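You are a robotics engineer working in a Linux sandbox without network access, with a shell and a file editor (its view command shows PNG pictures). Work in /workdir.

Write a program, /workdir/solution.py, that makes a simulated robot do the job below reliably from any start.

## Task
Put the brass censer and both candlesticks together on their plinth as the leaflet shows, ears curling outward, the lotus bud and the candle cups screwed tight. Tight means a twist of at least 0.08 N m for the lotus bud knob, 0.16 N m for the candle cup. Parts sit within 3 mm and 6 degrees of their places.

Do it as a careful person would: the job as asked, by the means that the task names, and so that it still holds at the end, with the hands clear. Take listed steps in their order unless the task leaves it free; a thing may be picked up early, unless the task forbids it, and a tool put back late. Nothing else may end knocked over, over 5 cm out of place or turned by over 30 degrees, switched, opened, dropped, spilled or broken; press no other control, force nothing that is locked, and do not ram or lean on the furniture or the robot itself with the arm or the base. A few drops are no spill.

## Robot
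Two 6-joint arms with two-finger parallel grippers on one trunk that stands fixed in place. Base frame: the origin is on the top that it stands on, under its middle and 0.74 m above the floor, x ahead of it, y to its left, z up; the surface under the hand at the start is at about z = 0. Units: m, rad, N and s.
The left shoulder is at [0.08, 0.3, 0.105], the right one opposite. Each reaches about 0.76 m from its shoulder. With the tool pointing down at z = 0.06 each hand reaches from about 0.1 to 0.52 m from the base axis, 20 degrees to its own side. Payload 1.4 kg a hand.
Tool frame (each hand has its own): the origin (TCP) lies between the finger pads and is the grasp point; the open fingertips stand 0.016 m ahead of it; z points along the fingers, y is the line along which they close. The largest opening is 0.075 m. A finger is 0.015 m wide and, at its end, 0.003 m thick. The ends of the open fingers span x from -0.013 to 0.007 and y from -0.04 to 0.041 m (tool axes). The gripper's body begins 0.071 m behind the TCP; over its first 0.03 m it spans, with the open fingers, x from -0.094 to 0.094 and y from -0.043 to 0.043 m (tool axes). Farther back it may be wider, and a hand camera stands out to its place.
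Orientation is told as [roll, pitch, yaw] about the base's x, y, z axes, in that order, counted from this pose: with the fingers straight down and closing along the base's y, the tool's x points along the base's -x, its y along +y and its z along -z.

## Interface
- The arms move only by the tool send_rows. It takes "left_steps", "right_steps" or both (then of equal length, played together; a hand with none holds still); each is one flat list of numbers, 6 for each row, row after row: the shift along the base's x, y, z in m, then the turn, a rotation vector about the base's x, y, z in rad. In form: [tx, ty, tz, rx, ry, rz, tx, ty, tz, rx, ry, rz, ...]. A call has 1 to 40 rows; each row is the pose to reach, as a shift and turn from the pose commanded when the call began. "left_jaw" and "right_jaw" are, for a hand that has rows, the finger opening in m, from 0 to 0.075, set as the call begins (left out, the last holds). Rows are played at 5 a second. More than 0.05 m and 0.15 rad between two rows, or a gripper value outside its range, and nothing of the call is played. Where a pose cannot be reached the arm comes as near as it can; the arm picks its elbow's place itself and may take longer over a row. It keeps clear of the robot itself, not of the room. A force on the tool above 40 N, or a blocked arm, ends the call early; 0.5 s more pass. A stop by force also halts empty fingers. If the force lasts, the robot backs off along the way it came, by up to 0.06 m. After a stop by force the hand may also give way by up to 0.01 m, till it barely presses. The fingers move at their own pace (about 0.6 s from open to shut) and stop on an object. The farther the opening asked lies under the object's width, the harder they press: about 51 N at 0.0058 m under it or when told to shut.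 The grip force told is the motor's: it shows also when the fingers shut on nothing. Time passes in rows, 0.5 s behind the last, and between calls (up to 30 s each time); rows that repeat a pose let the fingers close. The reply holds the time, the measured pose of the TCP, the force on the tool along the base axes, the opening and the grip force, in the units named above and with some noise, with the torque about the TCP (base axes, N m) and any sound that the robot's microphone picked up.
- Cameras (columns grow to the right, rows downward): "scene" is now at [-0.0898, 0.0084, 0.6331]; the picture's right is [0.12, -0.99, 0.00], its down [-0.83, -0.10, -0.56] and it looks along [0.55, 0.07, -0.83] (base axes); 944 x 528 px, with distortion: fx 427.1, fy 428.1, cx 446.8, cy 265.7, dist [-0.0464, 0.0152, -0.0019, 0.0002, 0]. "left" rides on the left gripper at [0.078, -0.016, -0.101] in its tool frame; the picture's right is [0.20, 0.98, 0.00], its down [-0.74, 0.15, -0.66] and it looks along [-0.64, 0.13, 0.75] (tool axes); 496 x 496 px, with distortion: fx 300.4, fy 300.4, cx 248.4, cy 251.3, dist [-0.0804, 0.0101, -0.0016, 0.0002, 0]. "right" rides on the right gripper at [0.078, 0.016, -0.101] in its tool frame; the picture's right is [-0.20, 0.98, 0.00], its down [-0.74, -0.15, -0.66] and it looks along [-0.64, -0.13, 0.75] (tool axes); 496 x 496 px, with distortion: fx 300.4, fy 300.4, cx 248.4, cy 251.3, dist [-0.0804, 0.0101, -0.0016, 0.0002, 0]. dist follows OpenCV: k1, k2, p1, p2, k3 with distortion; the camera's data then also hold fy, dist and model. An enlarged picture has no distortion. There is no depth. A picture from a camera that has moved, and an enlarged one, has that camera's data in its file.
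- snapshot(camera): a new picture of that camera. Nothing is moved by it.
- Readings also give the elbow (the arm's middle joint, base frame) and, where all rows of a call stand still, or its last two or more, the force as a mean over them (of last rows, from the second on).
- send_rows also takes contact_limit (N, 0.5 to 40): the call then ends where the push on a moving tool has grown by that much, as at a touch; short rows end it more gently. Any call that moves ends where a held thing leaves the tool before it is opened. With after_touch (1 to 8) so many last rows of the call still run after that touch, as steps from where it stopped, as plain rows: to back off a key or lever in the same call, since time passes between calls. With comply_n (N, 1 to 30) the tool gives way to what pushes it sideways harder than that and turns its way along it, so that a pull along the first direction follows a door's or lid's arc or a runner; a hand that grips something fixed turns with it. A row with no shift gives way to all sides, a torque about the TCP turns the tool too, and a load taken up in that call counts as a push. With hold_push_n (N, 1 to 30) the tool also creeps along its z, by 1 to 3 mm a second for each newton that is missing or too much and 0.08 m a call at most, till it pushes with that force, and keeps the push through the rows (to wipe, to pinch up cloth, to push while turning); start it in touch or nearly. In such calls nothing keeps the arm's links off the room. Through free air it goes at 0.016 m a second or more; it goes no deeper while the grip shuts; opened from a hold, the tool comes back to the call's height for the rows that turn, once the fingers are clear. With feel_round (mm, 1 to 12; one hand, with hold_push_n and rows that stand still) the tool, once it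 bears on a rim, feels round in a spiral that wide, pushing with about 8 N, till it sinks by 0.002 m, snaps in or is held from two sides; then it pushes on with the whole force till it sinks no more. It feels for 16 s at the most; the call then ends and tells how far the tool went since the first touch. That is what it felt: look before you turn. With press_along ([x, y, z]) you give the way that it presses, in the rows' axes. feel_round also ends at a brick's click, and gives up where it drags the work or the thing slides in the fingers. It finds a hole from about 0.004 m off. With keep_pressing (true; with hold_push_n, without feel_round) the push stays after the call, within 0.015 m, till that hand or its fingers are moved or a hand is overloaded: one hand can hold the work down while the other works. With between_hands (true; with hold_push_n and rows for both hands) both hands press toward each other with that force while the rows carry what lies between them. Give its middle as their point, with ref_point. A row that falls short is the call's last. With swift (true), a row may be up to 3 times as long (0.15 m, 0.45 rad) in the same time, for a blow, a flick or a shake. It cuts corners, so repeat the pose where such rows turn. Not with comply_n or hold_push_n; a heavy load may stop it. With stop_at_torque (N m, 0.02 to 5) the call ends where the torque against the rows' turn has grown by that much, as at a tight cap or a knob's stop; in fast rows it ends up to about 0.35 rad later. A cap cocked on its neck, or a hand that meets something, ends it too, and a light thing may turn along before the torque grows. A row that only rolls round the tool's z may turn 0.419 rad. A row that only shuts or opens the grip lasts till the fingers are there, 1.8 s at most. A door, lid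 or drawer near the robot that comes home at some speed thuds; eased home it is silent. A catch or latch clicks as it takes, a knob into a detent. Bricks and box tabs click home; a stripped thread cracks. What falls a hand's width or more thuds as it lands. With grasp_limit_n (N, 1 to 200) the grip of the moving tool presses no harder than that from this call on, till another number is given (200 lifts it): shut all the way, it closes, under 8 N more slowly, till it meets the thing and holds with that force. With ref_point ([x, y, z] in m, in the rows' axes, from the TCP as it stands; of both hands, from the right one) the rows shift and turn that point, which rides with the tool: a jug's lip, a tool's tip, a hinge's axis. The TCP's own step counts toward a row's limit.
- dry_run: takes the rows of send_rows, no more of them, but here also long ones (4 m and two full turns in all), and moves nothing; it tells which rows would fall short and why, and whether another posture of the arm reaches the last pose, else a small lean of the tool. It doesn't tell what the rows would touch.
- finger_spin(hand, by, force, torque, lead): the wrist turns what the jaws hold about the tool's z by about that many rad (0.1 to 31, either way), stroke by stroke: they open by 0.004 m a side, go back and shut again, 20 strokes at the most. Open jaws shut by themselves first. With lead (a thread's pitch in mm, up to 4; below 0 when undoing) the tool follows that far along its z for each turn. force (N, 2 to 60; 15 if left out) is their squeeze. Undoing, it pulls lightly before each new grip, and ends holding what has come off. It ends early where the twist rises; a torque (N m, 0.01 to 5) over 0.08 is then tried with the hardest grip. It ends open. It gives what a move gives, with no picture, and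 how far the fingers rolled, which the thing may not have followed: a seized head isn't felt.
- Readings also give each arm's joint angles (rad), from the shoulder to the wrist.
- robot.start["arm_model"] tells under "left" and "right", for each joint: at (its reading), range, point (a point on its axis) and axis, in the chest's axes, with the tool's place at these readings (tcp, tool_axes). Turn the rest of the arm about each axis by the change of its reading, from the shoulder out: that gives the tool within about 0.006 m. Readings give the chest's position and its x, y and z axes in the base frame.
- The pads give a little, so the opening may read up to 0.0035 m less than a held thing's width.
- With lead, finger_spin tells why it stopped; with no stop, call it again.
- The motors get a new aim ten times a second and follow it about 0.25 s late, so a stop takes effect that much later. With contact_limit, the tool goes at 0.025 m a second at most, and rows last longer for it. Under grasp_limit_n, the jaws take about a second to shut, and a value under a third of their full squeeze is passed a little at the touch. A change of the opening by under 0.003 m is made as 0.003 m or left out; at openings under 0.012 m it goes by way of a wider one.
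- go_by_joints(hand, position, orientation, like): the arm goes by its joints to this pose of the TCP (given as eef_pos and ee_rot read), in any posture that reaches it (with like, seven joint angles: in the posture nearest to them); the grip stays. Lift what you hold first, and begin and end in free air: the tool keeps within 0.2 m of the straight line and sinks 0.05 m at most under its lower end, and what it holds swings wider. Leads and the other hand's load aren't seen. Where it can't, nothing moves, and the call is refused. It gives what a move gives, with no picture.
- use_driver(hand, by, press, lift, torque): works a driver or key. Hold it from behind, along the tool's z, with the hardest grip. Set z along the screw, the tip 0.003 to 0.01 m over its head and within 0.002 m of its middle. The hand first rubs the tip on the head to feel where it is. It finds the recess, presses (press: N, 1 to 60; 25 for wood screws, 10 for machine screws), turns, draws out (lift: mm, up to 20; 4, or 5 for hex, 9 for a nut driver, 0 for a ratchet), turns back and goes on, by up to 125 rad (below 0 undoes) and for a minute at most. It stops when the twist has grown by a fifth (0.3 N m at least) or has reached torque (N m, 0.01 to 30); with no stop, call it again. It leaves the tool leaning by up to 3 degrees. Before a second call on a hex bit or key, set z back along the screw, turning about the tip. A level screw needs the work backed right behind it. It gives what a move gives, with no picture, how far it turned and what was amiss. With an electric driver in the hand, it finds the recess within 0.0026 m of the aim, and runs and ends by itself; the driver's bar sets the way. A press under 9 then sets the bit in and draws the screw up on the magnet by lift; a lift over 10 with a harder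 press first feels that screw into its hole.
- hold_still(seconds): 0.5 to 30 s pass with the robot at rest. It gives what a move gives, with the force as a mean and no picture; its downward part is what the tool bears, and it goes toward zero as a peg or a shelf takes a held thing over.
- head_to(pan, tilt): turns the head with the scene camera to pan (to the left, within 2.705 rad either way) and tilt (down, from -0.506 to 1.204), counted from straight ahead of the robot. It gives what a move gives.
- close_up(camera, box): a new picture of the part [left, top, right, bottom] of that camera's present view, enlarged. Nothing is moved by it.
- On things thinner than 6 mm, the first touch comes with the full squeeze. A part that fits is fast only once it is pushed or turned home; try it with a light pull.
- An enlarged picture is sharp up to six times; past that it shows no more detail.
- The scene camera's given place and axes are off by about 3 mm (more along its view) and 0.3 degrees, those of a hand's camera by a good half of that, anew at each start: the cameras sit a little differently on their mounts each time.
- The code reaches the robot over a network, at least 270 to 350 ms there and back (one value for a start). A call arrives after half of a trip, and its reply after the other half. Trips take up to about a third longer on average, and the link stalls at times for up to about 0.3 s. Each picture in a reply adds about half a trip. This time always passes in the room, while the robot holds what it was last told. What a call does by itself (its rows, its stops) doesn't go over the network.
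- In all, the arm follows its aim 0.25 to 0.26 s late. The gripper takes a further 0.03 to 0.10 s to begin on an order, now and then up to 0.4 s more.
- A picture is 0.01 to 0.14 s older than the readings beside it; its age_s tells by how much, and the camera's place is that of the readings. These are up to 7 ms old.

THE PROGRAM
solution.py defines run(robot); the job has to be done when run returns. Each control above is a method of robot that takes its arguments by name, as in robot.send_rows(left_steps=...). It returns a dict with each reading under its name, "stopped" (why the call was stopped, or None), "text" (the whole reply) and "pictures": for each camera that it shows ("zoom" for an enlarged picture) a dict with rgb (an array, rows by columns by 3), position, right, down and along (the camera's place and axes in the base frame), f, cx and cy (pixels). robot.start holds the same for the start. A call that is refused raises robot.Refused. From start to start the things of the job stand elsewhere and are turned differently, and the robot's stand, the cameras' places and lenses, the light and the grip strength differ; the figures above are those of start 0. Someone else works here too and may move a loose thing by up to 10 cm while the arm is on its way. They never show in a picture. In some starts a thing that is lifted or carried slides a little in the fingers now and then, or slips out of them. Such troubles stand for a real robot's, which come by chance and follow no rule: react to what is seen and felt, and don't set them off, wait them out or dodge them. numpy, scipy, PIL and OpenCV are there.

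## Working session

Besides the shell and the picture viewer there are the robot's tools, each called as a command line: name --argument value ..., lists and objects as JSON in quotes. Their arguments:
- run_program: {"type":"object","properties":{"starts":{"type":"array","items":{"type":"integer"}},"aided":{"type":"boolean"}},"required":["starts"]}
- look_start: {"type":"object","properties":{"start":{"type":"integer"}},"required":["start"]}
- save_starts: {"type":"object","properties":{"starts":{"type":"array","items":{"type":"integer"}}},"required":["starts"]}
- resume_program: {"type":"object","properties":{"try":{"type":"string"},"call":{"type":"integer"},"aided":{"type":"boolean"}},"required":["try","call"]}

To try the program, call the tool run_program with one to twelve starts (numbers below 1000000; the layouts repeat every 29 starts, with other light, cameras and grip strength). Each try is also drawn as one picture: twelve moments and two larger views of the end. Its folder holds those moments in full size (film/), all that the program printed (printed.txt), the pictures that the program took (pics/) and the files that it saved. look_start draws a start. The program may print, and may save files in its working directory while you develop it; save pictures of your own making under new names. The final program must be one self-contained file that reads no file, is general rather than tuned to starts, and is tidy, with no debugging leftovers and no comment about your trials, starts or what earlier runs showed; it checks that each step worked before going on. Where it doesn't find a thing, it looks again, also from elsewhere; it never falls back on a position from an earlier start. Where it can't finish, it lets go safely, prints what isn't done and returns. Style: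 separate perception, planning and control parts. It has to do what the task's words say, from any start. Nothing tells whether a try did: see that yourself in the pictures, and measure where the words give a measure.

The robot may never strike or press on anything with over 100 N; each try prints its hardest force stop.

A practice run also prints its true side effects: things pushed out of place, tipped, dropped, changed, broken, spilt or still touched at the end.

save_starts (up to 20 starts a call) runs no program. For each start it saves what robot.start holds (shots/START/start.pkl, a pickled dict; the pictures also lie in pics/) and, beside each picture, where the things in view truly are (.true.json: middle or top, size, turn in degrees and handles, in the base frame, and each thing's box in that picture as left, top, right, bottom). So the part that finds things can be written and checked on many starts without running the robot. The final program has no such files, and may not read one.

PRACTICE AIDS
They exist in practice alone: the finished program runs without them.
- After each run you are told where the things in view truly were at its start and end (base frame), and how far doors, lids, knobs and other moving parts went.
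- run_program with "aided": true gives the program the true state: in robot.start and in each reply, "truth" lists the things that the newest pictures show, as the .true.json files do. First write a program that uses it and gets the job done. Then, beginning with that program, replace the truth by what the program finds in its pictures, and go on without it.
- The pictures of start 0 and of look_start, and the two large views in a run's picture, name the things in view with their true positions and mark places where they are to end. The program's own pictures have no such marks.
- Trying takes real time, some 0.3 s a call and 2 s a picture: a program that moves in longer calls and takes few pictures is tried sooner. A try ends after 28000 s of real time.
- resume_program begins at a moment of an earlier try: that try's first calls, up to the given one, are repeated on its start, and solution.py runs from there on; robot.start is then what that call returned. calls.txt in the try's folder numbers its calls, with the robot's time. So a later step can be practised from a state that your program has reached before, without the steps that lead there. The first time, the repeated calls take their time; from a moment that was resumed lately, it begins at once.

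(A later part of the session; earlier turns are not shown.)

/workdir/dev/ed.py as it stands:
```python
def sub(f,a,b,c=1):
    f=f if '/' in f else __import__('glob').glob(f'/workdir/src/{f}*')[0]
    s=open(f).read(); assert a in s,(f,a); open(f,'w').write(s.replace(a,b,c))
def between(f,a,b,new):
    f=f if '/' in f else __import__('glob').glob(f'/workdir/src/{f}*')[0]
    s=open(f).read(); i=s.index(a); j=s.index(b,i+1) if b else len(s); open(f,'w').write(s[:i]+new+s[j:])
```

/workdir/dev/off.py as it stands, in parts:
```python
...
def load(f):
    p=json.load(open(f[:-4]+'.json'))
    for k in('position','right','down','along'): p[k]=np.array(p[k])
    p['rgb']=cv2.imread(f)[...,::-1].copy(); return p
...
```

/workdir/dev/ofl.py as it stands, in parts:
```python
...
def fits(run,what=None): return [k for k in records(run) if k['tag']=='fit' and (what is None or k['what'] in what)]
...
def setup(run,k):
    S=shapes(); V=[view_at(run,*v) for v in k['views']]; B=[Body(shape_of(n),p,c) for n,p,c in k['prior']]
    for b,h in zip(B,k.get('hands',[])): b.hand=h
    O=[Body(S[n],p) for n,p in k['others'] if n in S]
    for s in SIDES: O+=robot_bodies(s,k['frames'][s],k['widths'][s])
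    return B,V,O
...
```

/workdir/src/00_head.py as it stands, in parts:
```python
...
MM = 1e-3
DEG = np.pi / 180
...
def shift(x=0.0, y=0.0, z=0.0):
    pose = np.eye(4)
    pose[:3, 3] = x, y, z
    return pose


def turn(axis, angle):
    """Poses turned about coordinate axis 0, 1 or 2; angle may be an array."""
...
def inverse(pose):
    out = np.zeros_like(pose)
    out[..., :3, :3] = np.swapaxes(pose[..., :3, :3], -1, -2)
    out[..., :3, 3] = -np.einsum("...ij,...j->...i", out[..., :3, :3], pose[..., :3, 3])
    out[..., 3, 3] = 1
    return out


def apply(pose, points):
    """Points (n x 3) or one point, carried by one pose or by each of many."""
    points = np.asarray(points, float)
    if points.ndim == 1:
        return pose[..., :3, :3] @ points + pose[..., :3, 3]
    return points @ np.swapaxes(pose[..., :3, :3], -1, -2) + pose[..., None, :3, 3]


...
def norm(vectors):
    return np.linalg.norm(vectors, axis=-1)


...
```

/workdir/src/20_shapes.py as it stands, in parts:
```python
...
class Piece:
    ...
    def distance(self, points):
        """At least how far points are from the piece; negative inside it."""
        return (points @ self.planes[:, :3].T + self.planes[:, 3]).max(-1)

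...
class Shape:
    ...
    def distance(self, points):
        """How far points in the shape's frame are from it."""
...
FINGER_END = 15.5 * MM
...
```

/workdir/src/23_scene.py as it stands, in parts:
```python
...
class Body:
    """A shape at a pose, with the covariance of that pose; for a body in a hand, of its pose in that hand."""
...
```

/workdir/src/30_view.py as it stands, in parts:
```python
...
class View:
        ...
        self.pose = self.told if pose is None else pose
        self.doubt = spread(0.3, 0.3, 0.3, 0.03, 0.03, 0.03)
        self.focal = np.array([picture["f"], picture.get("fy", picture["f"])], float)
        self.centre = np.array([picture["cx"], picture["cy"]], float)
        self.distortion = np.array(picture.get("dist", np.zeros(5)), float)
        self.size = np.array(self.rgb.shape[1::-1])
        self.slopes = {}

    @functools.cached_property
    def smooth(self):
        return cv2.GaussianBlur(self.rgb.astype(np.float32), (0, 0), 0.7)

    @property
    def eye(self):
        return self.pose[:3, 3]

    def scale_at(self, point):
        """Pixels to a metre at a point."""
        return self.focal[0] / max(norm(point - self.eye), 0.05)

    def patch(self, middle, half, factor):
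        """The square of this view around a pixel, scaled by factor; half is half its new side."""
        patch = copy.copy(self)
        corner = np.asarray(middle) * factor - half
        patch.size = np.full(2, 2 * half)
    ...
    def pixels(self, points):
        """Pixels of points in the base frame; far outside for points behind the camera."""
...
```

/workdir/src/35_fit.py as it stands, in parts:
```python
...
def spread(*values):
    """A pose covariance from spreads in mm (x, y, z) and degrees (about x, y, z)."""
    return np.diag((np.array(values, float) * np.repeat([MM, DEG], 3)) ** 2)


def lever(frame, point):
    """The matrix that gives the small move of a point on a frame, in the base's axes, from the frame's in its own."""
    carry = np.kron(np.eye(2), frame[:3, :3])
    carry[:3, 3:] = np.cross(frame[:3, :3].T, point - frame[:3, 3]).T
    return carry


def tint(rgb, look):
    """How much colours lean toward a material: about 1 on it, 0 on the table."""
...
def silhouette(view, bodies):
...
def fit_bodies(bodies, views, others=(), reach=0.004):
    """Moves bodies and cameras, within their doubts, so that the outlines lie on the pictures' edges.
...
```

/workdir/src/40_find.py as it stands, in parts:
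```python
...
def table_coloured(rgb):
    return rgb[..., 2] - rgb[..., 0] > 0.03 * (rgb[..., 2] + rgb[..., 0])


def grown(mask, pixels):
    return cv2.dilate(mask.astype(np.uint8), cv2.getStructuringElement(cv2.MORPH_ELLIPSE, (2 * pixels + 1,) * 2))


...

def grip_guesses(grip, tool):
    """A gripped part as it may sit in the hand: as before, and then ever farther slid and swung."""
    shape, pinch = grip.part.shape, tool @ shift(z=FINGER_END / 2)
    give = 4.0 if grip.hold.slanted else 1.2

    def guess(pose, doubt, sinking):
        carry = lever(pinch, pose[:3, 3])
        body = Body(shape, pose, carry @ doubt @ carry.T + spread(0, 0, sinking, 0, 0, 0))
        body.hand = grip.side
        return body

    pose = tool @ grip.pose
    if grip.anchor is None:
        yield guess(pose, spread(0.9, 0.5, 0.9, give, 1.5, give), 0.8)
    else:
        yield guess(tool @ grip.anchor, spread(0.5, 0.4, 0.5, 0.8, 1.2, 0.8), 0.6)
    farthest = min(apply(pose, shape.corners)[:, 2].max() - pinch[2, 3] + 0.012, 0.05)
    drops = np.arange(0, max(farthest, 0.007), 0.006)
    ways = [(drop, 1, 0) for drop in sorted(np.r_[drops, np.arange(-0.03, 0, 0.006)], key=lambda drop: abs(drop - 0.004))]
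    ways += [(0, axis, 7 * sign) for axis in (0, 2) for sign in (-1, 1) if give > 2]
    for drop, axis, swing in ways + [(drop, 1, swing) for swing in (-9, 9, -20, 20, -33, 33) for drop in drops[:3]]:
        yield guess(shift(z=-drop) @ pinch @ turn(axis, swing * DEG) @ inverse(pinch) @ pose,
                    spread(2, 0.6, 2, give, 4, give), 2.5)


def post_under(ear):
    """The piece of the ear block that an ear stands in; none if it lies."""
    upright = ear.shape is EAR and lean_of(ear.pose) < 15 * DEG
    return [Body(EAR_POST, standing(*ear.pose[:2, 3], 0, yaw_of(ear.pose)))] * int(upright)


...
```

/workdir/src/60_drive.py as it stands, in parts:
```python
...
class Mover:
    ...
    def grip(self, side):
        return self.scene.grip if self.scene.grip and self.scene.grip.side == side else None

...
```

```bash
cd /workdir && sed -n 1,125p src/20_shapes.py | grep -v '^$' ; grep -v '^$' src/22_hand.py | head -40; cat dev/slides.py
```

```text
# =============================================================================
# Models: the parts and the gripper
# =============================================================================
class Piece:
    """A convex piece of a shape.
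    look names its material. give tells how far (as a share of its radius) its
    outline may lie inside the model, as on flutes; None keeps it out of fits.
    """
    def __init__(self, corners, look="brass", give=0.0, round_=False):
        self.corners, self.look, self.give, self.round = np.asarray(corners, float), look, give, round_
    def planes(self):
        return np.unique(ConvexHull(self.corners).equations.round(7), axis=0)
    def distance(self, points):
        """At least how far points are from the piece; negative inside it."""
        return (points @ self.planes[:, :3].T + self.planes[:, 3]).max(-1)
    def skin(self, gap):
        """Points about gap apart all over the surface."""
        points = [self.corners]
        for a, b, c in self.corners[ConvexHull(self.corners).simplices]:
            steps = int(2 * norm(np.array([b - a, c - b, a - c])).max() / gap) + 1
            i, j = np.tril_indices(steps + 1)
            points.append(a + np.outer(i / steps, b - a) + np.outer(j / steps, c - b))
        points = np.concatenate(points)
        kept = np.unique(np.round(points / gap).astype(int), axis=0, return_index=True)[1]
        return points[np.union1d(kept, np.arange(8 * (len(self.corners) <= 16)))]
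def lathe(profile, look="brass", give=0.0, sides=40):
    """Pieces of a body of revolution from its (radius, height) corners in mm."""
    angles = np.arange(sides) * 2 * np.pi / sides
    rings = [np.c_[r * np.cos(angles), r * np.sin(angles), np.full(sides, z)] * MM for r, z in profile]
    return [Piece(np.r_[a, b], look, give, True) for a, b in zip(rings, rings[1:]) if a[0, 2] != b[0, 2]]
def block(xs, ys, zs, look="brass", give=0.0):
    """A box from its spans in mm; a single number is a span centred on zero."""
    spans = [(-s / 2, s / 2) if np.isscalar(s) else s for s in (xs, ys, zs)]
    return [Piece(np.array(list(itertools.product(*spans))) * MM, look, give)]
def plate(outline, thickness):
    """A convex outline of (x, z) corners in mm, made thick along y."""
    return [Piece(np.array([(x, y, z) for x, z in outline for y in (-thickness / 2, thickness / 2)]) * MM)]
class Shape:
    """A rigid thing. Its origin is the middle of its underside and z is its axis.
    period is the turn about z after which it looks the same; 0 if it is round.
    """
    def __init__(self, name, pieces, period=0.0, mass=0.0, holds=(), gap=6 * MM):
        self.name, self.pieces, self.period, self.mass, self.holds, self.gap = name, pieces, period, mass, holds, gap
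        self.corners = np.concatenate([piece.corners for piece in pieces])
        self.low, self.high = self.corners.min(0), self.corners.max(0)
        self.middle = (self.low + self.high) / 2
        self.radius = norm(self.corners - self.middle).max()
        self.box = np.array(list(itertools.product(*zip(self.low, self.high))))
        self.look = pieces[0].look
    def centre(self):
        """About where its weight acts."""
        return np.average([piece.corners.mean(0) for piece in self.pieces], 0,
                          [ConvexHull(piece.corners).volume for piece in self.pieces])
    def rests(self):
        """The different poses in which it can lie on a level top, its centre over the origin."""
        arms = self.corners - self.centre
        rocking = rotation_of([0.02, 0.03, 0.01]) @ np.array(list(itertools.product((-1, 1), repeat=3))).T * 1.5 * DEG
        downs = []
        for down in sorted(ConvexHull(self.corners).equations[:, :3], key=lambda normal: normal[2]):
            twins = down * [[1, 1, 1], [-1, -1, 1] if self.period == np.pi else [1, 1, 1]]
            known = any(abs(other[2] - down[2]) < 0.1 if self.period == 0 else (twins @ other).max() > 0.95
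                        for other in downs)
            if not known and (arms @ unit(down + rocking.T).T).max(0).min() > (arms @ down).max() - 0.01 * MM:
                downs.append(down)
        return [make_pose(Rotation.align_vectors([-UP], [down])[0].as_matrix(), UP * (arms @ down).max())
                @ shift(*-self.centre) for down in downs]
    def turned(self, rest, step):
        """A rest turned about the vertical in steps, through all the ways in which it looks different."""
        span = self.period if abs(rest[2, 2]) > 0.999 else 2 * np.pi
        return turn(2, np.arange(0, max(span - 1e-6, 1e-6), step)) @ rest
    def field(self):
        """Distances to the shape on a grid around it: first corner, cell size, values."""
        cell = max(1.25 * MM, (np.prod(self.high - self.low + 0.03) / 3e5) ** (1 / 3))
        corner = self.low - 0.015
        filled = np.zeros(np.ceil((self.high + 0.015 - corner) / cell).astype(int) + 1, bool)
        for piece in self.pieces:
            spans = tuple(slice(int(a), int(b) + 2) for a, b in
                          zip((piece.corners.min(0) - corner) / cell, (piece.corners.max(0) - corner) / cell))
            points = np.moveaxis(np.mgrid[spans], 0, -1) * cell + corner
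            filled[spans] |= piece.distance(points) < 0.4 * cell
        return corner, cell, (distance_transform_edt(~filled) * cell).astype(np.float32)
    def distance(self, points):
        """How far points in the shape's frame are from it."""
        if len(self.pieces) <= 2 and not self.pieces[0].round:
            return np.min([piece.distance(points) for piece in self.pieces], 0)
        corner, cell, values = self.field
        place = (points - corner) / cell
        within = np.clip(place, 0, np.array(values.shape) - 1)
        index = (within + 0.5).astype(int)
        return np.hypot(values[index[..., 0], index[..., 1], index[..., 2]], norm(place - within) * cell)
    def clusters(self):
        """The surface as groups of points: (middle, radius, points) for each."""
        groups = [piece.skin(self.gap) for piece in self.pieces]
        if self.holds:
            groups = [np.concatenate(groups)]
        return [(g.mean(0), norm(g - g.mean(0)).max(), g) for g in groups]
def solid(*layers):
    """A convex grey piece from layers of (z, x span, y span) in mm."""
    return [Piece(np.array([(x, y, z) for z, xs, ys in layers for x in xs for y in ys]) * MM, "robot", None)]
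def strut(start, end, width):
    """A square bar between two points in mm."""
    along = unit(np.subtract(end, start))
    across = unit(np.cross(along, [0.1, 1, 0.1]))
    spokes = np.array([across, np.cross(along, across)]) * width / 2
    corners = [tip + a * spokes[0] + b * spokes[1] for tip in (start, end) for a in (-1, 1) for b in (-1, 1)]
    return [Piece(np.array(corners) * MM, "robot", None)]
def finger(sign):
    """One finger in the tool's frame with the jaws shut."""
    def out(thickness):
        return 0, sign * thickness
    pieces = (solid((15, (-6, 6.5), out(3)), (-20, (-35, 6.5), out(14)))
              + solid((-20, (-35, 6.5), out(14)), (-42, (-60, 6.5), out(21)))
              + solid((-42, (-60, 6.5), out(21)), (-57, (-98, 6.5), out(27)), (-66, (-98, 6.5), out(27))))
    return Shape("finger", pieces, gap=5 * MM)
LENS, LENS_AXIS = np.array([78, -16, -101]) * MM, np.array([-0.64, 0.13, 0.75])
def palm(sign):
    """The gripper's body, with the camera on its bracket, in the tool's frame."""
    lens = LENS * [1, sign, 1] / MM
    back = lens - 12 * LENS_AXIS * [1, sign, 1]
    motor = lathe([(30, -200), (30, -95)], "robot", None, 12)[0]
    motor.corners[:, 0] -= HAND_OFFSET
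    return Shape("palm", solid((-60, (-100, 7), (-43, 43)), (-95, (-95, 3), (-43, 43))) + [motor]
                 + strut(lens, 2 * back - lens, 24) + strut(back, np.array([-20, 0, -125]), 10), gap=9 * MM)
FINGERS = {sign: finger(sign) for sign in (-1, 1)}
PALMS = {"left": palm(1), "right": palm(-1)}
LIMBS = [Shape(name, sum((block(*spans, "robot", None) for spans in boxes), []), gap=20 * MM) for name, boxes in (
    ("shoulder", [((-35, 52), 80, (-105, 35))]),
    ("upper arm", [(66, 80, (-33, 60)), (60, 54, (60, 215)), (68, 84, (215, 298))]),
    ("forearm", [((-75, 35), 84, (-33, 35)), ((-96, -10), 84, (20, 90)), ((-98, -24), 64, (90, 180)),
                 ((-96, -24), 74, (180, 278))]),
    ("wrist", [((-33, 32), 74, (-32, 108)), ((-97, -33), 66, (38, 106))]))]
MOUNTS = Shape("arm mounts", sum((block((24, 96), (y - 100, y + 100), (0, 60), "robot", None) for y in (-300, 300)), []))
def hand_bodies(side, tool, width):
    return [Body(FINGERS[sign], tool @ shift(y=sign * width / 2)) for sign in (-1, 1)] + [Body(PALMS[side], tool)]
def robot_bodies(side, frames, width):
    """The bodies of one arm at these joint frames and jaw opening."""
import re,sys,glob,collections
for d in sorted(glob.glob('/workdir/runs/'+sys.argv[1]+'_start*')):
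    G=collections.OrderedDict()
    for l in open(d+'/log.txt'):
        m=re.match(r'\[(\d+) \S+\s+grip (.{5}) \[([^\]]*)\] ([\d.]+) (\S*) (ERR\[[^\]]*\])?',l)
        if m: G.setdefault(int(m[1]),[]).append((m[2],float(m[4]),re.sub(r' +',' ',m[6] or '').replace('[ ','[')))
    for n,L in G.items():
        if len(L)>1:
            b=max(L,key=lambda x:x[1]); e=[abs(float(x)) for x in L[0][2][4:-1].split()] if L[0][2] else [99]
            if max(e)>4 or b[1]>L[0][1]+0.05: print(d[-10:],n,L[0][0],len(L),'first',L[0][1],L[0][2],'best',b[1],b[2])
```

```bash
cd /workdir && grep -v '^$' src/60_drive.py | sed -n 1,400p
```

```text
# =============================================================================
# Control: talking to the robot
# =============================================================================
def line_between(start, end, speed):
    """Poses along a straight way, about speed (m) apart; the last step is a short one."""
    step = difference(end, start)
    count = int(max(norm(step[:3]) / speed, norm(step[3:]) / min(6 * speed, 0.1))) + 1
    shares = np.r_[(np.arange(count) + 0.6) / count, 1.0]
    return np.array([nudge(start, share * step) for share in shares])
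def step_sizes(poses):
    """Length and angle of each step in a row of poses."""
    spins = Rotation.from_matrix(poses[1:, :3, :3] @ np.swapaxes(poses[:-1, :3, :3], 1, 2))
    return norm(np.diff(poses[:, :3, 3], axis=0)), spins.magnitude()
class Driver:
    """Keeps the robot's readings and commands, moves its hands, and takes its pictures.
    A hand's payload is what its motors' aims are set to bear, in kg; a negative one presses down.
    Its trim is added to the aims, and its correction to the calibrated pose; both are learnt on the spot.
    """
    BACKLASH = 0.0026
    FRICTION = np.array([3, 4, 4, 4, 3, 3]) * 1e-3
    FRESH_DOUBT, DRIFT = spread(1.1, 1.1, 1.1, 0.2, 0.2, 0.2), spread(0.4, 0.4, 0.4, 0.06, 0.06, 0.06)
    def __init__(self, robot):
        self.robot = robot
        self.rig = Rig(robot.start)
        self.arms = self.rig.arms
        self.readings = robot.start
        self.q = {side: self.read_angles(side) for side in SIDES}
        self.command = dict(self.q)
        self.lag = dict.fromkeys(SIDES, 0.0)
        self.payload = dict.fromkeys(SIDES, 0.0)
        self.load_point = {side: np.zeros(3) for side in SIDES}
        self.trim, self.trim_doubt, self.correction, self.doubt = {}, {}, {}, {}
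        for side in SIDES:
            self.start_afresh(side)
        self.lenses = dict(robot.start["pictures"])
    def start_afresh(self, side):
        self.trim[side], self.trim_doubt[side] = np.zeros(6), 1.0
        self.correction[side], self.doubt[side] = np.eye(4), self.FRESH_DOUBT
    def adopt(self, views):
        """Corrects the hands' poses by their cameras' fitted ones."""
        for view in views:
            if view.camera != "scene":
                self.correction[view.camera] = view.pose @ inverse(self.rig.camera_pose(view, self.payload[view.camera]))
                self.doubt[view.camera] = view.doubt
    def read_angles(self, side):
        spin = Rotation.from_euler("xyz", self.readings[side + "_ee_rot"]).as_matrix()
        q = self.arms[side].backward(make_pose(spin, self.readings[side + "_eef_pos"]) @ FINGERS_DOWN)
        return np.delete(self.readings[side + "_joint angles"], 2) if np.isnan(q).any() else q
    def frames(self, side):
        """Where the arm's joints and its tool truly are."""
        return self.correction[side] @ self.arms[side].true_frames(self.q[side], self.lag[side], self.payload[side])
    def pose(self, side):
        return self.frames(side)[6]
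    def width(self, side):
        return self.readings[side + "_width"]
    def call(self, name, passed=None, **arguments):
        try:
            reply = getattr(self.robot, name)(**arguments)
        except self.robot.Refused as refusal:
            raise Trouble(f"the robot refused {name}: {refusal}") from refusal
        if "left_eef_pos" in reply:
            self.readings = reply
            for side in SIDES:
                self.note_angles(side, self.read_angles(side), (passed or {}).get(side, []))
        return reply
    def note_angles(self, side, q, passed=()):
        """Keeps new motor angles, and follows the first joint through its backlash."""
        turns = [angle for angle in passed if abs(angle - q[0]) > 0.02]
        for step in np.diff([self.q[side][0], *turns, q[0]]):
            self.lag[side] = float(np.clip(self.lag[side] - step / self.BACKLASH, -1, 1))
        self.q[side] = q
    def play(self, side, path, jaw=None, **options):
        """Plays rows of motor aims. Returns why they were stopped, if they were."""
        arm, corners = self.arms[side], np.r_[[self.command[side]], path]
        lengths, angles = step_sizes(arm.forward(corners))
        counts = np.maximum(lengths / 0.044, angles / 0.138).astype(int) + 1
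        path = np.concatenate([np.linspace(a, b, n + 1)[1:] for a, b, n in zip(corners, corners[1:], counts)])
        if jaw is not None:
            options[side + "_jaw"] = float(jaw)
        for rows in np.array_split(path, range(40, len(path), 40)):
            origin = arm.forward(self.command[side])
            options[side + "_steps"] = np.ravel([difference(pose, origin) for pose in arm.forward(rows)]).tolist()
            reply = self.call("send_rows", {side: rows[:, 0]}, **options)
            self.command[side] = rows[-1]
            stopped = reply["stopped"] or ("out of reach" if "out of reach" in reply["text"] else None)
            if stopped:
                self.relax(side)
                return stopped
        return None
    def relax(self, side):
        """Sets the robot's command, and the one kept here, to where the arm is."""
        self.payload[side], self.trim[side] = max(self.payload[side], 0.0), np.zeros(6)
        limits = JOINT_RANGE + [0.01, -0.01]
        self.command[side] = np.clip(self.q[side] + self.bearing(side, self.q[side]), *limits.T)
        pose = self.arms[side].forward(self.command[side])
        angles = Rotation.from_matrix((pose @ FINGERS_DOWN)[:3, :3]).as_euler("xyz")
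        with contextlib.suppress(Trouble):
            self.call("go_by_joints", hand=side, position=pose[:3, 3].tolist(), orientation=angles.tolist(),
                      like=np.insert(self.command[side], 2, 0).tolist())
    def bearing(self, side, q, payload=None):
        """The lead of the motors' aims that bears a payload."""
        payload = self.payload[side] if payload is None else payload
        return self.arms[side].lead(q, self.load_point[side], np.multiply.outer(payload, GRAVITY * UP))
    def swing(self, side, waypoints, speed=0.035, jaw=None):
        """Takes the arm along a polyline of joint angles, easing in and out."""
        corners = np.r_[[self.q[side]], np.reshape(waypoints, (-1, 6))]
        dense = np.concatenate([np.linspace(a, b, 12, endpoint=False) for a, b in zip(corners, corners[1:])]
                               + [corners[-1:]])
        lengths, angles = step_sizes(self.arms[side].forward(dense))
        cost = np.r_[0, np.cumsum(np.maximum(lengths / speed, angles / 0.125) + 1e-9)]
        ramp = 0.35 * np.arange(1.0, np.ceil(cost[-1]) + 3)
        pace = np.minimum(1, np.minimum(ramp, ramp[::-1]))
        q = np.array([np.interp(np.cumsum(pace) / pace.sum() * cost[-1], cost, column) for column in dense.T]).T
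        self.start_afresh(side)
        return self.play(side, q + self.bearing(side, q), jaw)
    def trace(self, side, poses, payloads=None, learn=False, **options):
        """Takes the tool through true poses, making up for load, friction and backlash.
        With learn, the miss at the end goes into a running mean that trims later moves.
        """
        arm = self.arms[side]
        payloads = np.broadcast_to(self.payload[side] if payloads is None else payloads, len(poses))
        last, *q = arm.solve(inverse(self.correction[side]) @ np.r_[[self.pose(side)], poses], 0.0,
                             np.r_[self.payload[side], payloads])
        if (arm.margin(np.array(q)) < -0.03).any():
            raise Trouble(f"the {side} arm cannot follow its way")
        senses = [np.zeros(6)]
        for angles in q:
            moved = np.clip(np.nan_to_num(angles - last) / 0.002, -1, 1)
            senses.append(np.clip(senses[-1] + 2 * moved * (abs(moved) > 0.4), -1, 1))
            last = np.where(abs(moved) <= 0.4, last, angles)
        senses, q = np.array(senses[1:]), np.array(q)
        q[:, 0] += arm.errors[48] * (senses[:, 0] - self.lag[side] * (1 - abs(senses[:, 0])))
        self.trim_doubt[side] += 0.06 + 5 * abs(payloads[-1] - self.payload[side])
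        self.payload[side] = float(payloads[-1])
        self.doubt[side] = self.doubt[side] + self.DRIFT * min(1, 0.3 + 30 * norm(poses[-1, :3, 3] - self.pose(side)[:3, 3]))
        stopped = self.play(side, q + self.bearing(side, q, payloads) + self.trim[side] + senses * self.FRICTION,
                            **options)
        if learn and not stopped:
            self.trim_doubt[side] /= 1 + self.trim_doubt[side]
            self.trim[side] = self.trim[side] + self.trim_doubt[side] * (q[-1] - self.q[side])
        return stopped
    def glide(self, side, pose, speed=0.012, learn=True, payload=None, late=False, **options):
        """Takes the tool straight to a true pose, by speed (m) a row at most.
        A new payload is taken up in the first rows, or with late in the last ones.
        """
        poses, old = line_between(self.pose(side), pose, speed), self.payload[side]
        ramp = (len(poses) - 2, len(poses)) if late else (0, min(3, len(poses)))
        payloads = np.interp(np.arange(len(poses)) + 1, ramp, (old, old if payload is None else payload))
        return self.trace(side, poses, payloads, learn, **options)
    def can_reach(self, side, poses):
        """Whether the robot itself finds that it can take the tool through true poses."""
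        arm = self.arms[side]
        q = arm.solve(np.array(poses))
        if (arm.margin(q) < 0).any():
            return False
        rows = [difference(pose, arm.forward(self.command[side])) for pose in arm.forward(q + self.bearing(side, q))]
        return "fall short" not in self.call("dry_run", **{side + "_steps": np.ravel(rows).tolist()})["text"]
    def set_jaw(self, side, width):
        return self.play(side, np.tile(self.command[side], (4, 1)), width)
    def turn_head(self, pan, tilt):
        self.call("head_to", pan=float(pan), tilt=float(tilt))
        return self.snapshot("scene")
    def snapshot(self, camera):
        self.lenses[camera] = self.call("snapshot", camera=camera)["pictures"][camera]
        return self.view_of(self.lenses[camera], camera)
    def view_of(self, picture, camera):
        view = self.rig.view(picture, camera, self.lag.get(camera, 0.0), self.payload.get(camera, 0.0))
        if camera != "scene":
            self.note_angles(camera, view.q)
            view.pose, view.doubt = self.correction[camera] @ view.pose, self.doubt[camera]
        return view
    def wide_view(self, camera):
        """The camera's lens at its present pose, to work out what it would show."""
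        view = self.rig.view(self.lenses[camera], camera)
        if camera != "scene":
            view.pose = self.pose(camera) @ self.rig.mounts[camera]
        return view
    def close_up(self, camera, points, border=0.012):
        """An enlarged picture of points with a border (m) around them; None if they are out of view."""
        wide = self.wide_view(camera)
        pixels = wide.pixels(points)
        pixels = pixels[wide.inside(pixels, -40)]
        if not len(pixels):
            return None
        pad = border * wide.scale_at(np.mean(points, 0))
        low, high = pixels.min(0) - pad, pixels.max(0) + pad
        half = np.minimum(np.maximum((high - low) / 2, wide.size.min() / 12), wide.size / 2)
        middle = np.clip((low + high) / 2, half, wide.size - half)
        box = np.round(np.r_[middle - half, middle + half]).astype(int).tolist()
        return self.view_of(self.call("close_up", camera=camera, box=box)["pictures"]["zoom"], camera)
class Mover:
    """Takes the arms through free air."""
    def __init__(self, driver, scene, rng):
        self.driver, self.scene, self.rng = driver, scene, rng
    def grip(self, side):
        return self.scene.grip if self.scene.grip and self.scene.grip.side == side else None
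    def bodies(self, side):
        """An arm as it stands, with the part in its hand."""
        frames, grip = self.driver.frames(side), self.grip(side)
        if grip:
            grip.part.pose = frames[6] @ grip.pose
        return robot_bodies(side, frames, self.driver.width(side)) + ([grip.part] if grip else [])
    def obstacles(self, side):
        return self.scene.things() + self.bodies(OTHER[side])
    def gaps(self, side, q):
        return clearance(self.driver.arms[side], q, self.driver.width(side), self.obstacles(side), self.grip(side))
    def backed_off(self, side, tool):
        """A pose back along the fingers from a tool pose, as far as the joints and the things around allow."""
        arm, shares = self.driver.arms[side], np.array([1, 0.75, 0.5, 0.25, 0])
        ways = tool @ np.array([shift(z=-share * BACK_OFF) for share in shares])
        q = arm.solve(ways)
        roomy = (arm.margin(q) > JOINT_MARGIN) & (self.gaps(side, np.nan_to_num(q)) > 0)
        return ways[np.argmax(4 * (arm.margin(q) > 0) + 2 * (shares >= 0.5) + roomy)]
    def route(self, side, goal, jaw=0.0):
        """Postures, close together, along a clear way to a goal."""
        start = self.driver.q[side]
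        if np.isnan(goal).any():
            raise Trouble(f"the {side} arm does not reach there")
        corners = Router(self.driver.arms[side], start, goal, max(jaw, self.driver.width(side)), self.obstacles(side),
                         self.grip(side), self.scene.floor()).route(self.rng)
        if corners is None:
            self.back_out(side)
            raise Trouble(f"the {side} arm has no clear way")
        return np.concatenate([np.linspace(a, b, 11)[1:] for a, b in zip([start, *corners], corners)])
    def follow(self, side, route, jaw=None):
        grip = self.grip(side)
        self.check(side, self.driver.swing(side, route, 0.028 if grip else 0.038, jaw))
    def check(self, side, stopped=None):
        """Raises Trouble if the part has left the hand, or the move was stopped."""
        grip = self.grip(side)
        if grip and (self.driver.width(side) < 0.35 * grip.hold.width or "left the tool" in str(stopped)):
            self.scene.forget(grip.part)
            self.driver.payload[side] = 0.0
            raise Trouble(f"the {grip.part.shape.name} slipped out of the fingers")
        if stopped:
            raise Trouble(f"the {side} arm was stopped: {stopped}")
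    def back_out(self, side):
        """Frees an arm that stands too close to something, by a short way up and back."""
        q = self.driver.q[side][None]
        postures = waypoints_near(self.driver.arms[side], q, 60, self.rng)
        if self.gaps(side, q)[0] < LEAST_GAP / 2 and len(postures):
            gaps = sum(share * self.gaps(side, q + share * (postures - q)) for share in (0.25, 0.5, 1))
            self.follow(side, postures[gaps.argmax()])
    def travel(self, side, goal, jaw=None):
        if abs(self.driver.q[side] - goal).max() > 0.03:
            self.follow(side, self.route(side, goal, jaw or 0.0), jaw)
    def rise(self, side):
        """Takes a hand up above all parts by a short way."""
        arm, q = self.driver.arms[side], self.driver.q[side]
        if self.driver.pose(side)[2, 3] > 0.21:
            return
        postures = waypoints_between(arm, np.array([q, q]), 200, 0.7, self.rng)
        postures = postures[(arm.forward(postures)[:, 2, 3] > 0.22) & (self.gaps(side, postures) > 0.02)]
        if len(postures):
            self.travel(side, postures[norm((postures - q) * JOINT_WEIGHTS).argmin()])
    def park(self, side):
        if self.scene.missing():
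            self.rise(side)
        self.travel(side, parked(self.driver.arms[side]))
```

```bash
cd /workdir && sed -n 125,172p src/20_shapes.py | grep -v '^$'; python3 dev/slides.py 025 | cut -c1-140; grep -n "^def \|^class \|^[A-Z_, ]* = " src/00_head.py | cut -c1-130
```

```text
    def grasps(self):
        """Tool poses in the shape's frame, by hold, lean and azimuth; NaN where a hold has none."""
        return np.array([hold.tool_poses() for hold in self.holds])
LEANS = np.arange(-127.5, 136, 7.5) * DEG
AZIMUTHS = np.arange(24) * 15 * DEG
FINGER_END = 15.5 * MM
WIDE_OPEN = 75 * MM
class Hold:
    """A place to grip a shape, in mm.
    point lies midway between the two pads, which are width apart. The fingers' ends
    reach depth below it. every is the turn (degrees) between the azimuths that fit.
    At a slanted hold the pads turn the part a little as they shut.
    """
    def __init__(self, point, width, depth, every=15, cost=0.0, slanted=False):
        self.point, self.width, self.depth = np.array(point) * MM, width * MM, depth * MM
        self.fits = (np.round(AZIMUTHS / DEG) - 90 * slanted) % every == 0
        self.opening = min(WIDE_OPEN, self.width + 18 * MM)
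        self.cost, self.slanted = cost, slanted
    def tool_pose(self, lean, azimuth):
        """The tool in the shape's frame, leaning from the shape's axis toward azimuth."""
        pad = shift((self.depth - 6 * MM) * np.sin(lean), 0,
                    max(self.depth * np.cos(lean), min(self.depth, 7 * MM)) - FINGER_END)
        return shift(*self.point) @ turn(2, azimuth) @ turn(1, -lean) @ FINGERS_DOWN @ pad
    def tool_poses(self):
        poses = np.array([self.tool_pose(lean, AZIMUTHS) for lean in LEANS])
        poses[:, ~self.fits] = np.nan
        return poses
def bar(rungs, thickness):
    """A flat curved bar from rungs across it, each (x, z, x, z) in mm."""
    return sum((plate(np.reshape([a, b], (4, 2)), thickness) for a, b in zip(rungs, rungs[1:])), [])
def disc(x, z, radius, thickness):
    angles = np.arange(24) * np.pi / 12
    return plate(np.c_[x + radius * np.cos(angles), z + radius * np.sin(angles)], thickness)
025_start1 644 r ear 33 first 0.6 ERR[0.3 -0.3 0.8] best 0.67 ERR[0.9 -3.1 -7.4]
025_start1 649 r ear 33 first 0.63 ERR[-0.5 0.3 -0.1] best 0.7 ERR[0.3 -2.5 -9.5]
025_start1 659 r ear 33 first 0.55 ERR[3.6 0.7 6.3] best 0.86 ERR[1.9 1.5 -6.8]
025_start1 729 r ear 16 first 0.63 ERR[-0.7 1.4 -0.7] best 0.77 ERR[-0.3 -0. -2.2]
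025_start1 757 r ear 24 first 0.62 ERR[1.8 -1.4 -1.5] best 0.7 ERR[2.1 -0.9 -2.4]
25_start11 496 r ear 33 first 0.69 ERR[0. -3.5 -1.2] best 0.77 ERR[-0.5 -6.1 -6.9]
25_start13 554 r ear 32 first 0.36 ERR[3.6 14.4 23.6] best 0.52 ERR[2.1 6.7 23.7]
25_start13 569 r ear 31 first 0.54 ERR[-3.3 -15.8 -0.2] best 0.61 ERR[-4.3 -17.1 1.9]
25_start13 573 r ear 33 first 0.49 ERR[-1.9 -14.2 8. ] best 0.63 ERR[1.4 -9. 1.4]
25_start13 585 r ear 28 first 0.58 ERR[-3.7 -7.3 6.6] best 0.64 ERR[-3.6 -4.7 5.5]
25_start13 589 r ear 28 first 0.5 ERR[-3.7 -6.8 2. ] best 0.64 ERR[-4.1 -1.2 3.7]
25_start19 679 r lid 5 first 0.66 ERR[-0.9 -0.3 1.9] best 0.73 ERR[-0.3 -0.6 0.5]
025_start2 163  foot 7 first 0.64 ERR[-0. -3.4 0.4] best 0.78 ERR[-1.2 -2.3 2.6]
025_start2 185  foot 33 first 0.67 ERR[-0.4 2.2 -1.2] best 0.74 ERR[-0.6 1.7 -1.9]
025_start2 573 r ear 5 first 0.64 ERR[1.1 -1.1 -1.5] best 0.77 ERR[0.9 -1.2 -1.4]
025_start2 1142 e cup 28 first 0.66  best 0.71 
025_start2 1156 e cup 28 first 0.64  best 0.73 
025_start2 1166 e cup 28 first 0.69  best 0.71 
025_start2 1180 e cup 28 first 0.68  best 0.69 
025_start2 1187 e cup 28 first 0.69  best 0.71 
025_start2 1191 e cup 28 first 0.68  best 0.69 
025_start2 1205 e cup 28 first 0.65  best 0.69 
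025_start2 1245 e cup 5 first 0.69  best 0.75 
025_start2 1382 e cup 29 first 0.33 ERR[-0.4 -2.4 -0.3] best 0.5 ERR[0.3 -0.7 -1.6]
025_start2 1386 e cup 29 first 0.42 ERR[1.2 -8.3 1. ] best 0.52 ERR[2.7 -6.1 -2.4]
025_start2 1392 e cup 22 first 0.46 ERR[-2.2 3. 0.1] best 0.78 ERR[-0.1 0.6 0. ]
025_start2 1455 e cup 5 first 0.64  best 0.73 
25_start27 518 r ear 5 first 0.67 ERR[1.1 -0.1 1.1] best 0.74 ERR[0.8 -0.1 1.2]
25_start33 544 r ear 28 first 0.56 ERR[-0.7 -3.4 20. ] best 0.71 ERR[-1.7 -0.5 -0.8]
25_start33 547 r ear 27 first 0.32  best 0.38 
24:MM = 1e-3
25:DEG = np.pi / 180
26:SIDES = ("left", "right")
27:OTHER = {"left": "right", "right": "left"}
28:UP = np.array([0.0, 0.0, 1.0])
31:class Trouble(Exception):
39:def shift(x=0.0, y=0.0, z=0.0):
45:def turn(axis, angle):
57:def make_pose(rotation, position):
63:def inverse(pose):
71:def apply(pose, points):
79:def rotation_of(vector):
83:def nudge(pose, step):
88:def difference(pose, origin):
94:def norm(vectors):
98:def unit(vectors):
102:def wrap(angle):
106:def yaw_of(pose):
110:def lean_of(pose):
114:def standing(x, y, z=0.0, yaw=0.0):
118:FINGERS_DOWN = np.diag([-1.0, 1.0, -1.0, 1.0])
121:def tool_pose(position, heading, tilt):
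```

```bash
cd /workdir && cp -r src /workdir/dev/src_025 && cat > /tmp/e.py <<'EOF'
exec(open('dev/ed.py').read())
sub('20','''    @functools.cached_property
    def grasps(self):''','''    @functools.cached_property
    def filling(self):
        """Some points spread evenly through its brass."""
        points = np.random.default_rng(0).uniform(self.low, self.high, (6000, 3))
        inside = np.min([piece.distance(points) for piece in self.pieces if piece.look == "brass"], 0) < -0.5 * MM
        return points[inside][:100]

    @functools.cached_property
    def grasps(self):''')
between('40','def grip_guesses(grip, tool):','def post_under(ear):','''class Cover:
    """Tells how a part would fall, in some views, on brass that nothing else explains and on bare ground."""

    def __init__(self, shape, views, others):
        self.shape, self.views, self.maps = shape, views, []
        for view in views:
            brass = tint(view.smooth, "brass") > 0.55
            bare = ~brass & (table_coloured(view.smooth) | (tint(view.smooth, "wood") > 0.8))
            alike, robot = (grown(silhouette(view, [body for body in others if body.shape.look in looks]), 2) > 0
                            for looks in (("brass", "paper"), ("robot",)))
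            self.maps.append(np.dstack([brass & ~alike, bare & ~robot & ~alike]).astype(np.uint8))

    def shares(self, poses):
        """For each pose, the shares of the part on such brass and on bare ground, each summed over the views."""
        points = self.shape.filling @ np.swapaxes(poses[:, :3, :3], 1, 2) + poses[:, None, :3, 3]
        return sum(cv2.remap(marks, view.pixels(points).astype(np.float32), None, cv2.INTER_NEAREST).mean(1)
                   for view, marks in zip(self.views, self.maps)).T

    def score(self, poses):
        brass, bare = self.shares(poses)
        return brass - bare


def in_hand(grip, tool, pose, doubt, sinking):
    """A gripped part at a pose, with its doubt given about the pinch; it may also have sunk by about sinking (mm)."""
    carry = lever(tool @ shift(z=FINGER_END / 2), pose[:3, 3])
    body = Body(grip.part.shape, pose, carry @ doubt @ carry.T + spread(0, 0, sinking, 0, 0, 0))
    body.hand = grip.side
    return body


def as_before(grip, tool):
    """A gripped part as it sits in the hand if it has not slid."""
    if grip.anchor is not None:
        return in_hand(grip, tool, tool @ grip.anchor, spread(0.5, 0.4, 0.5, 0.8, 1.2, 0.8), 0.6)
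    give = grip.hold.give
    return in_hand(grip, tool, tool @ grip.pose, spread(0.9, 0.5, 0.9, give, 1.5, give), 0.8)


def as_slid(grip, tool, cover):
    """The likeliest ways in which a gripped part may have slid and swung between the pads."""
    pinch, pose, give = tool @ shift(z=FINGER_END / 2), tool @ grip.pose, grip.hold.give
    slides = np.arange(-42, 43, 3) * MM
    x, z, swings = np.array(np.meshgrid(slides, slides, np.arange(-60, 61, 5) * DEG)).reshape(3, -1)
    changes = turn(1, swings)
    changes[:, 0, 3], changes[:, 2, 3] = x, z
    poses = pinch @ changes @ inverse(pinch) @ pose
    held = grip.part.shape.distance(inverse(poses)[:, :3] @ pinch[:, 3]) < grip.hold.width / 2 + 10 * MM
    poses, oddness = poses[held], (np.hypot(x, z) + 2 * np.maximum(changes[:, :3, 3] @ pinch[2, :3], 0) + 0.04 * abs(swings))[held]
    scores = cover.score(poses) - 3 * oddness
    guesses = [pose] + [pinch @ turn(axis, sign * 7 * DEG) @ inverse(pinch) @ pose
                        for axis in (0, 2) for sign in (-1, 1) if grip.hold.slanted]
    corners = poses[:, :3] @ np.c_[grip.part.shape.box, np.ones(8)].T
    for _ in range(5):
        guesses.append(poses[scores.argmax()])
        scores[np.linalg.norm(corners - corners[scores.argmax()], axis=1).mean(1) < 5 * MM] = -np.inf
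    return [in_hand(grip, tool, guess, spread(2, 0.6, 2, give, 4, give), 2.5) for guess in guesses]


def post_under(ear):''')
sub('20',"        self.cost, self.slanted = cost, slanted","        self.cost, self.slanted, self.give = cost, slanted, 4.0 if slanted else 1.2")
sub('20',"    At a slanted hold the pads turn the part a little as they shut.","    give is by how many degrees the pads turn the part as they shut; at a slanted hold that is more.")
EOF
cat dev/ed.py; sed -n 39,92p src/00_head.py | grep -v '^$' | head -50
```

```text
def sub(f,a,b,c=1):
    f=f if '/' in f else __import__('glob').glob(f'/workdir/src/{f}*')[0]
    s=open(f).read(); assert a in s,(f,a); open(f,'w').write(s.replace(a,b,c))
def between(f,a,b,new):
    f=f if '/' in f else __import__('glob').glob(f'/workdir/src/{f}*')[0]
    s=open(f).read(); i=s.index(a); j=s.index(b,i+1) if b else len(s); open(f,'w').write(s[:i]+new+s[j:])
def shift(x=0.0, y=0.0, z=0.0):
    pose = np.eye(4)
    pose[:3, 3] = x, y, z
    return pose
def turn(axis, angle):
    """Poses turned about coordinate axis 0, 1 or 2; angle may be an array."""
    angle = np.asarray(angle, float)
    pose = np.zeros(angle.shape + (4, 4))
    i, j = (axis + 1) % 3, (axis + 2) % 3
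    pose[..., axis, axis] = pose[..., 3, 3] = 1
    pose[..., i, i] = pose[..., j, j] = np.cos(angle)
    pose[..., j, i] = np.sin(angle)
    pose[..., i, j] = -np.sin(angle)
    return pose
def make_pose(rotation, position):
    pose = np.eye(4)
    pose[:3, :3], pose[:3, 3] = rotation, position
    return pose
def inverse(pose):
    out = np.zeros_like(pose)
    out[..., :3, :3] = np.swapaxes(pose[..., :3, :3], -1, -2)
    out[..., :3, 3] = -np.einsum("...ij,...j->...i", out[..., :3, :3], pose[..., :3, 3])
    out[..., 3, 3] = 1
    return out
def apply(pose, points):
    """Points (n x 3) or one point, carried by one pose or by each of many."""
    points = np.asarray(points, float)
    if points.ndim == 1:
        return pose[..., :3, :3] @ points + pose[..., :3, 3]
    return points @ np.swapaxes(pose[..., :3, :3], -1, -2) + pose[..., None, :3, 3]
def rotation_of(vector):
    return cv2.Rodrigues(np.asarray(vector, float))[0]
def nudge(pose, step):
    """The pose shifted by step[:3] and turned about its own origin by step[3:]."""
    return make_pose(rotation_of(step[3:]) @ pose[:3, :3], pose[:3, 3] + step[:3])
def difference(pose, origin):
    """The step that nudges origin onto pose."""
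    spin = Rotation.from_matrix(pose[:3, :3] @ origin[:3, :3].T).as_rotvec()
    return np.r_[pose[:3, 3] - origin[:3, 3], spin]
```

```bash
cd /workdir && python3 /tmp/e.py && python3 - <<'EOF'
exec(open('/workdir/dev/ed.py').read())
sub('40',"        points = self.shape.filling @ np.swapaxes(poses[:, :3, :3], 1, 2) + poses[:, None, :3, 3]\n","        points = apply(poses, self.shape.filling)\n")
sub('40',"grip.part.shape.distance(inverse(poses)[:, :3] @ pinch[:, 3])","grip.part.shape.distance(apply(inverse(poses), pinch[:3, 3]))")
sub('40',"    corners = poses[:, :3] @ np.c_[grip.part.shape.box, np.ones(8)].T\n","    corners = apply(poses, grip.part.shape.box)\n")
sub('40',"np.linalg.norm(corners - corners[scores.argmax()], axis=1).mean(1)","norm(corners - corners[scores.argmax()]).mean(1)")
EOF
cat > dev/cov_stat.py <<'EOF'
exec(open('/workdir/dev/ofl.py').read())
import collections
rows=[]
for d in sorted(glob.glob('/workdir/runs/025_start*'))[int(sys.argv[1])::2]:
    G=collections.OrderedDict()
    for k in fits(d,['grip']): G.setdefault(k['n'],[]).append(k)
    for n,L in G.items():
        k=L[0]; B,V,O=setup(d,k)
        for v,dd in zip(V,k['doubts']): v.doubt=dd
        V=fit_bodies(B,V,O,k['reach'])
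        c=Cover(B[0].shape,V,O+B[1:]); br,ba=c.shares(B[0].pose[None])[:,0]
        rows.append((d[-7:],n,B[0].shape.name,len(B),len(L),B[0].support,(B[0].borne_out-0.4).sum()*1.15+2,br,ba))
pickle.dump(rows,open(f'/tmp/cov{sys.argv[1]}.pkl','wb'))
EOF
(OMP_NUM_THREADS=1 OPENBLAS_NUM_THREADS=1 python3 dev/cov_stat.py 0 & OMP_NUM_THREADS=1 OPENBLAS_NUM_THREADS=1 python3 dev/cov_stat.py 1; wait); python3 - <<'EOF'
import pickle,numpy as np
R=pickle.load(open('/tmp/cov0.pkl','rb'))+pickle.load(open('/tmp/cov1.pkl','rb'))
print(len(R))
for nm in sorted({r[2] for r in R}):
    A=np.array([r[5:] for r in R if r[2]==nm]); f=A[:,3]/(A[:,2]+A[:,3]+0.1)
    print(nm,len(A),'brass pct',np.percentile(A[:,2],[1,10,50]).round(2),'bare frac',np.percentile(f,[50,90,99,100]).round(2))
for r in R:
    if r[8]/(r[7]+r[8]+0.1)>0.12 or r[4]>5: print(r[:5],np.round(r[5:],2))
EOF
```

```text
Traceback (most recent call last):
Traceback (most recent call last):
  File "/workdir/dev/cov_stat.py", line 1, in <module>
    exec(open('/workdir/dev/ofl.py').read())
    ~~~~^^^^^^^^^^^^^^^^^^^^^^^^^^^^^^^^^^^^
  File "<string>", line 3, in <module>
  File "/workdir/src/40_find.py", line 154
    def post_under(ear):def post_under(ear):
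                        ^^^
SyntaxError: invalid syntax
  File "/workdir/dev/cov_stat.py", line 1, in <module>
    exec(open('/workdir/dev/ofl.py').read())
    ~~~~^^^^^^^^^^^^^^^^^^^^^^^^^^^^^^^^^^^^
  File "<string>", line 3, in <module>
  File "/workdir/src/40_find.py", line 154
    def post_under(ear):def post_under(ear):
                        ^^^
SyntaxError: invalid syntax
Traceback (most recent call last):
  File "<stdin>", line 2, in <module>
FileNotFoundError: [Errno 2] No such file or directory: '/tmp/cov0.pkl'
```

```bash
cd /workdir && sed -i 's/def post_under(ear):def post_under(ear):/def post_under(ear):/' src/40_find.py && (OMP_NUM_THREADS=1 OPENBLAS_NUM_THREADS=1 python3 dev/cov_stat.py 0 & OMP_NUM_THREADS=1 OPENBLAS_NUM_THREADS=1 python3 dev/cov_stat.py 1; wait); python3 - <<'EOF'
import pickle,numpy as np
R=pickle.load(open('/tmp/cov0.pkl','rb'))+pickle.load(open('/tmp/cov1.pkl','rb'))
print(len(R))
for nm in sorted({r[2] for r in R}):
    A=np.array([r[5:] for r in R if r[2]==nm]); f=A[:,3]/(A[:,2]+A[:,3]+0.1)
    print(nm,len(A),'brass pct',np.percentile(A[:,2],[1,10,50]).round(2),'bare frac',np.percentile(f,[50,90,99,100]).round(2))
for r in R:
    if r[8]/(r[7]+r[8]+0.1)>0.12 or r[4]>5: print(r[0],r[1],r[2][-4:],r[3],r[4],np.round(r[5:],2))
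EOF
```

```text
689
candle cup 125 brass pct [0.99 1.37 1.72] bare frac [0.01 0.04 0.08 0.11]
candlestick foot 83 brass pct [0.97 1.39 1.8 ] bare frac [0.05 0.07 0.1  0.11]
censer bowl 49 brass pct [1.06 1.55 1.97] bare frac [0.07 0.1  0.11 0.12]
censer ear 107 brass pct [0.27 0.54 1.19] bare frac [0.02 0.1  0.33 0.84]
censer lid 54 brass pct [0.55 0.79 1.16] bare frac [0.02 0.05 0.07 0.07]
censer stand 41 brass pct [1.17 1.69 2.14] bare frac [0.03 0.05 0.07 0.07]
drip pan 51 brass pct [1.02 1.36 1.83] bare frac [0.04 0.08 0.12 0.12]
fluted stem 65 brass pct [0.85 1.26 1.84] bare frac [0.03 0.07 0.11 0.16]
lotus bud 59 brass pct [0.65 0.91 1.42] bare frac [0.03 0.05 0.07 0.07]
plain neck 55 brass pct [0.96 1.09 1.79] bare frac [0.02 0.04 0.07 0.07]
_start1 644  ear 2 33 [6.000e-01 1.164e+01 5.400e-01 1.000e-02]
_start1 649  ear 2 33 [ 0.63 14.32  0.58  0.  ]
_start1 659  ear 1 33 [ 0.55 30.55  1.11  0.13]
_start1 677  ear 1 33 [ 0.51 47.08  1.14  0.2 ]
_start1 729  ear 2 16 [ 0.63 12.78  0.64  0.02]
_start1 757  ear 1 24 [6.200e-01 5.184e+01 1.110e+00 4.000e-02]
start11 496  ear 1 33 [ 0.69 36.91  0.94  0.  ]
start33 500  ear 1 31 [6.800e-01 5.426e+01 8.500e-01 2.000e-02]
start33 544  ear 1 28 [ 0.56 51.99  1.25  0.3 ]
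start33 547  ear 1 27 [0.32 2.   0.   0.54]
start10 561  ear 1 28 [6.9000e-01 1.1311e+02 1.7700e+00 1.0000e-02]
start10 564  ear 1 1 [  0.76 112.68   1.56   0.23]
start10 1050  cup 2 28 [  0.7  109.07   1.56   0.  ]
start10 1054  cup 2 28 [6.9000e-01 1.0903e+02 1.5600e+00 1.0000e-02]
start10 1058  cup 2 28 [6.800e-01 8.977e+01 1.310e+00 3.000e-02]
start13 241 bowl 1 27 [7.000e-01 9.908e+01 1.700e+00 4.000e-02]
start13 251 bowl 2 27 [ 0.56 71.83  2.14  0.16]
start13 260 bowl 2 27 [ 0.56 72.6   2.2   0.16]
start13 280 bowl 2 27 [ 0.6  85.91  2.18  0.16]
start13 286 bowl 2 20 [ 0.59 74.9   1.98  0.15]
start13 290 bowl 2 20 [ 0.59 75.68  2.06  0.16]
start13 294 bowl 2 27 [ 0.59 72.05  1.88  0.19]
start13 554  ear 1 32 [0.36 8.63 0.51 0.31]
start13 557  ear 1 1 [ 0.74 80.88  1.17  0.37]
start13 569  ear 1 31 [ 0.54 67.43  1.73  0.3 ]
start13 573  ear 1 33 [ 0.49 18.15  1.54  0.2 ]
start13 585  ear 1 28 [ 0.58 96.98  2.17  0.26]
start13 589  ear 1 28 [ 0.5  40.81  1.19  0.32]
start13 601  ear 1 31 [7.000e-01 9.634e+01 1.680e+00 7.000e-02]
start13 742 stem 1 1 [ 0.87 53.2   0.72  0.16]
_start2 163 foot 1 7 [ 0.64 46.14  0.74  0.05]
_start2 176 foot 2 33 [ 0.68 39.59  1.41  0.06]
_start2 185 foot 2 33 [ 0.67 30.55  1.35  0.06]
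_start2 297  lid 2 31 [ 0.62 56.93  1.83  0.08]
_start2 339  bud 2 30 [6.600e-01 7.732e+01 1.250e+00 1.000e-02]
_start2 346  bud 2 30 [7.000e-01 7.297e+01 1.190e+00 6.000e-02]
_start2 352  bud 2 30 [7.000e-01 7.638e+01 1.220e+00 4.000e-02]
_start2 590  ear 1 1 [ 0.8  48.18  0.64  0.12]
_start2 817  pan 1 1 [  0.84 137.     1.03   0.16]
_start2 1142  cup 2 28 [ 0.66 82.13  2.07  0.13]
_start2 1156  cup 2 28 [6.40e-01 7.52e+01 2.02e+00 5.00e-02]
_start2 1166  cup 2 28 [6.900e-01 7.687e+01 1.490e+00 4.000e-02]
_start2 1180  cup 2 28 [6.800e-01 8.027e+01 1.560e+00 5.000e-02]
_start2 1187  cup 2 28 [6.900e-01 8.182e+01 1.570e+00 1.000e-02]
_start2 1191  cup 2 28 [6.800e-01 8.045e+01 1.570e+00 2.000e-02]
_start2 1205  cup 2 28 [6.50e-01 8.93e+01 1.84e+00 1.00e-02]
_start2 1382  cup 1 29 [0.33 2.   1.48 0.08]
_start2 1386  cup 1 29 [ 0.42 15.91  1.16  0.11]
_start2 1392  cup 1 22 [4.600e-01 2.134e+01 1.890e+00 2.000e-02]
start27 901  cup 2 27 [6.900e-01 9.965e+01 1.920e+00 2.000e-02]
```

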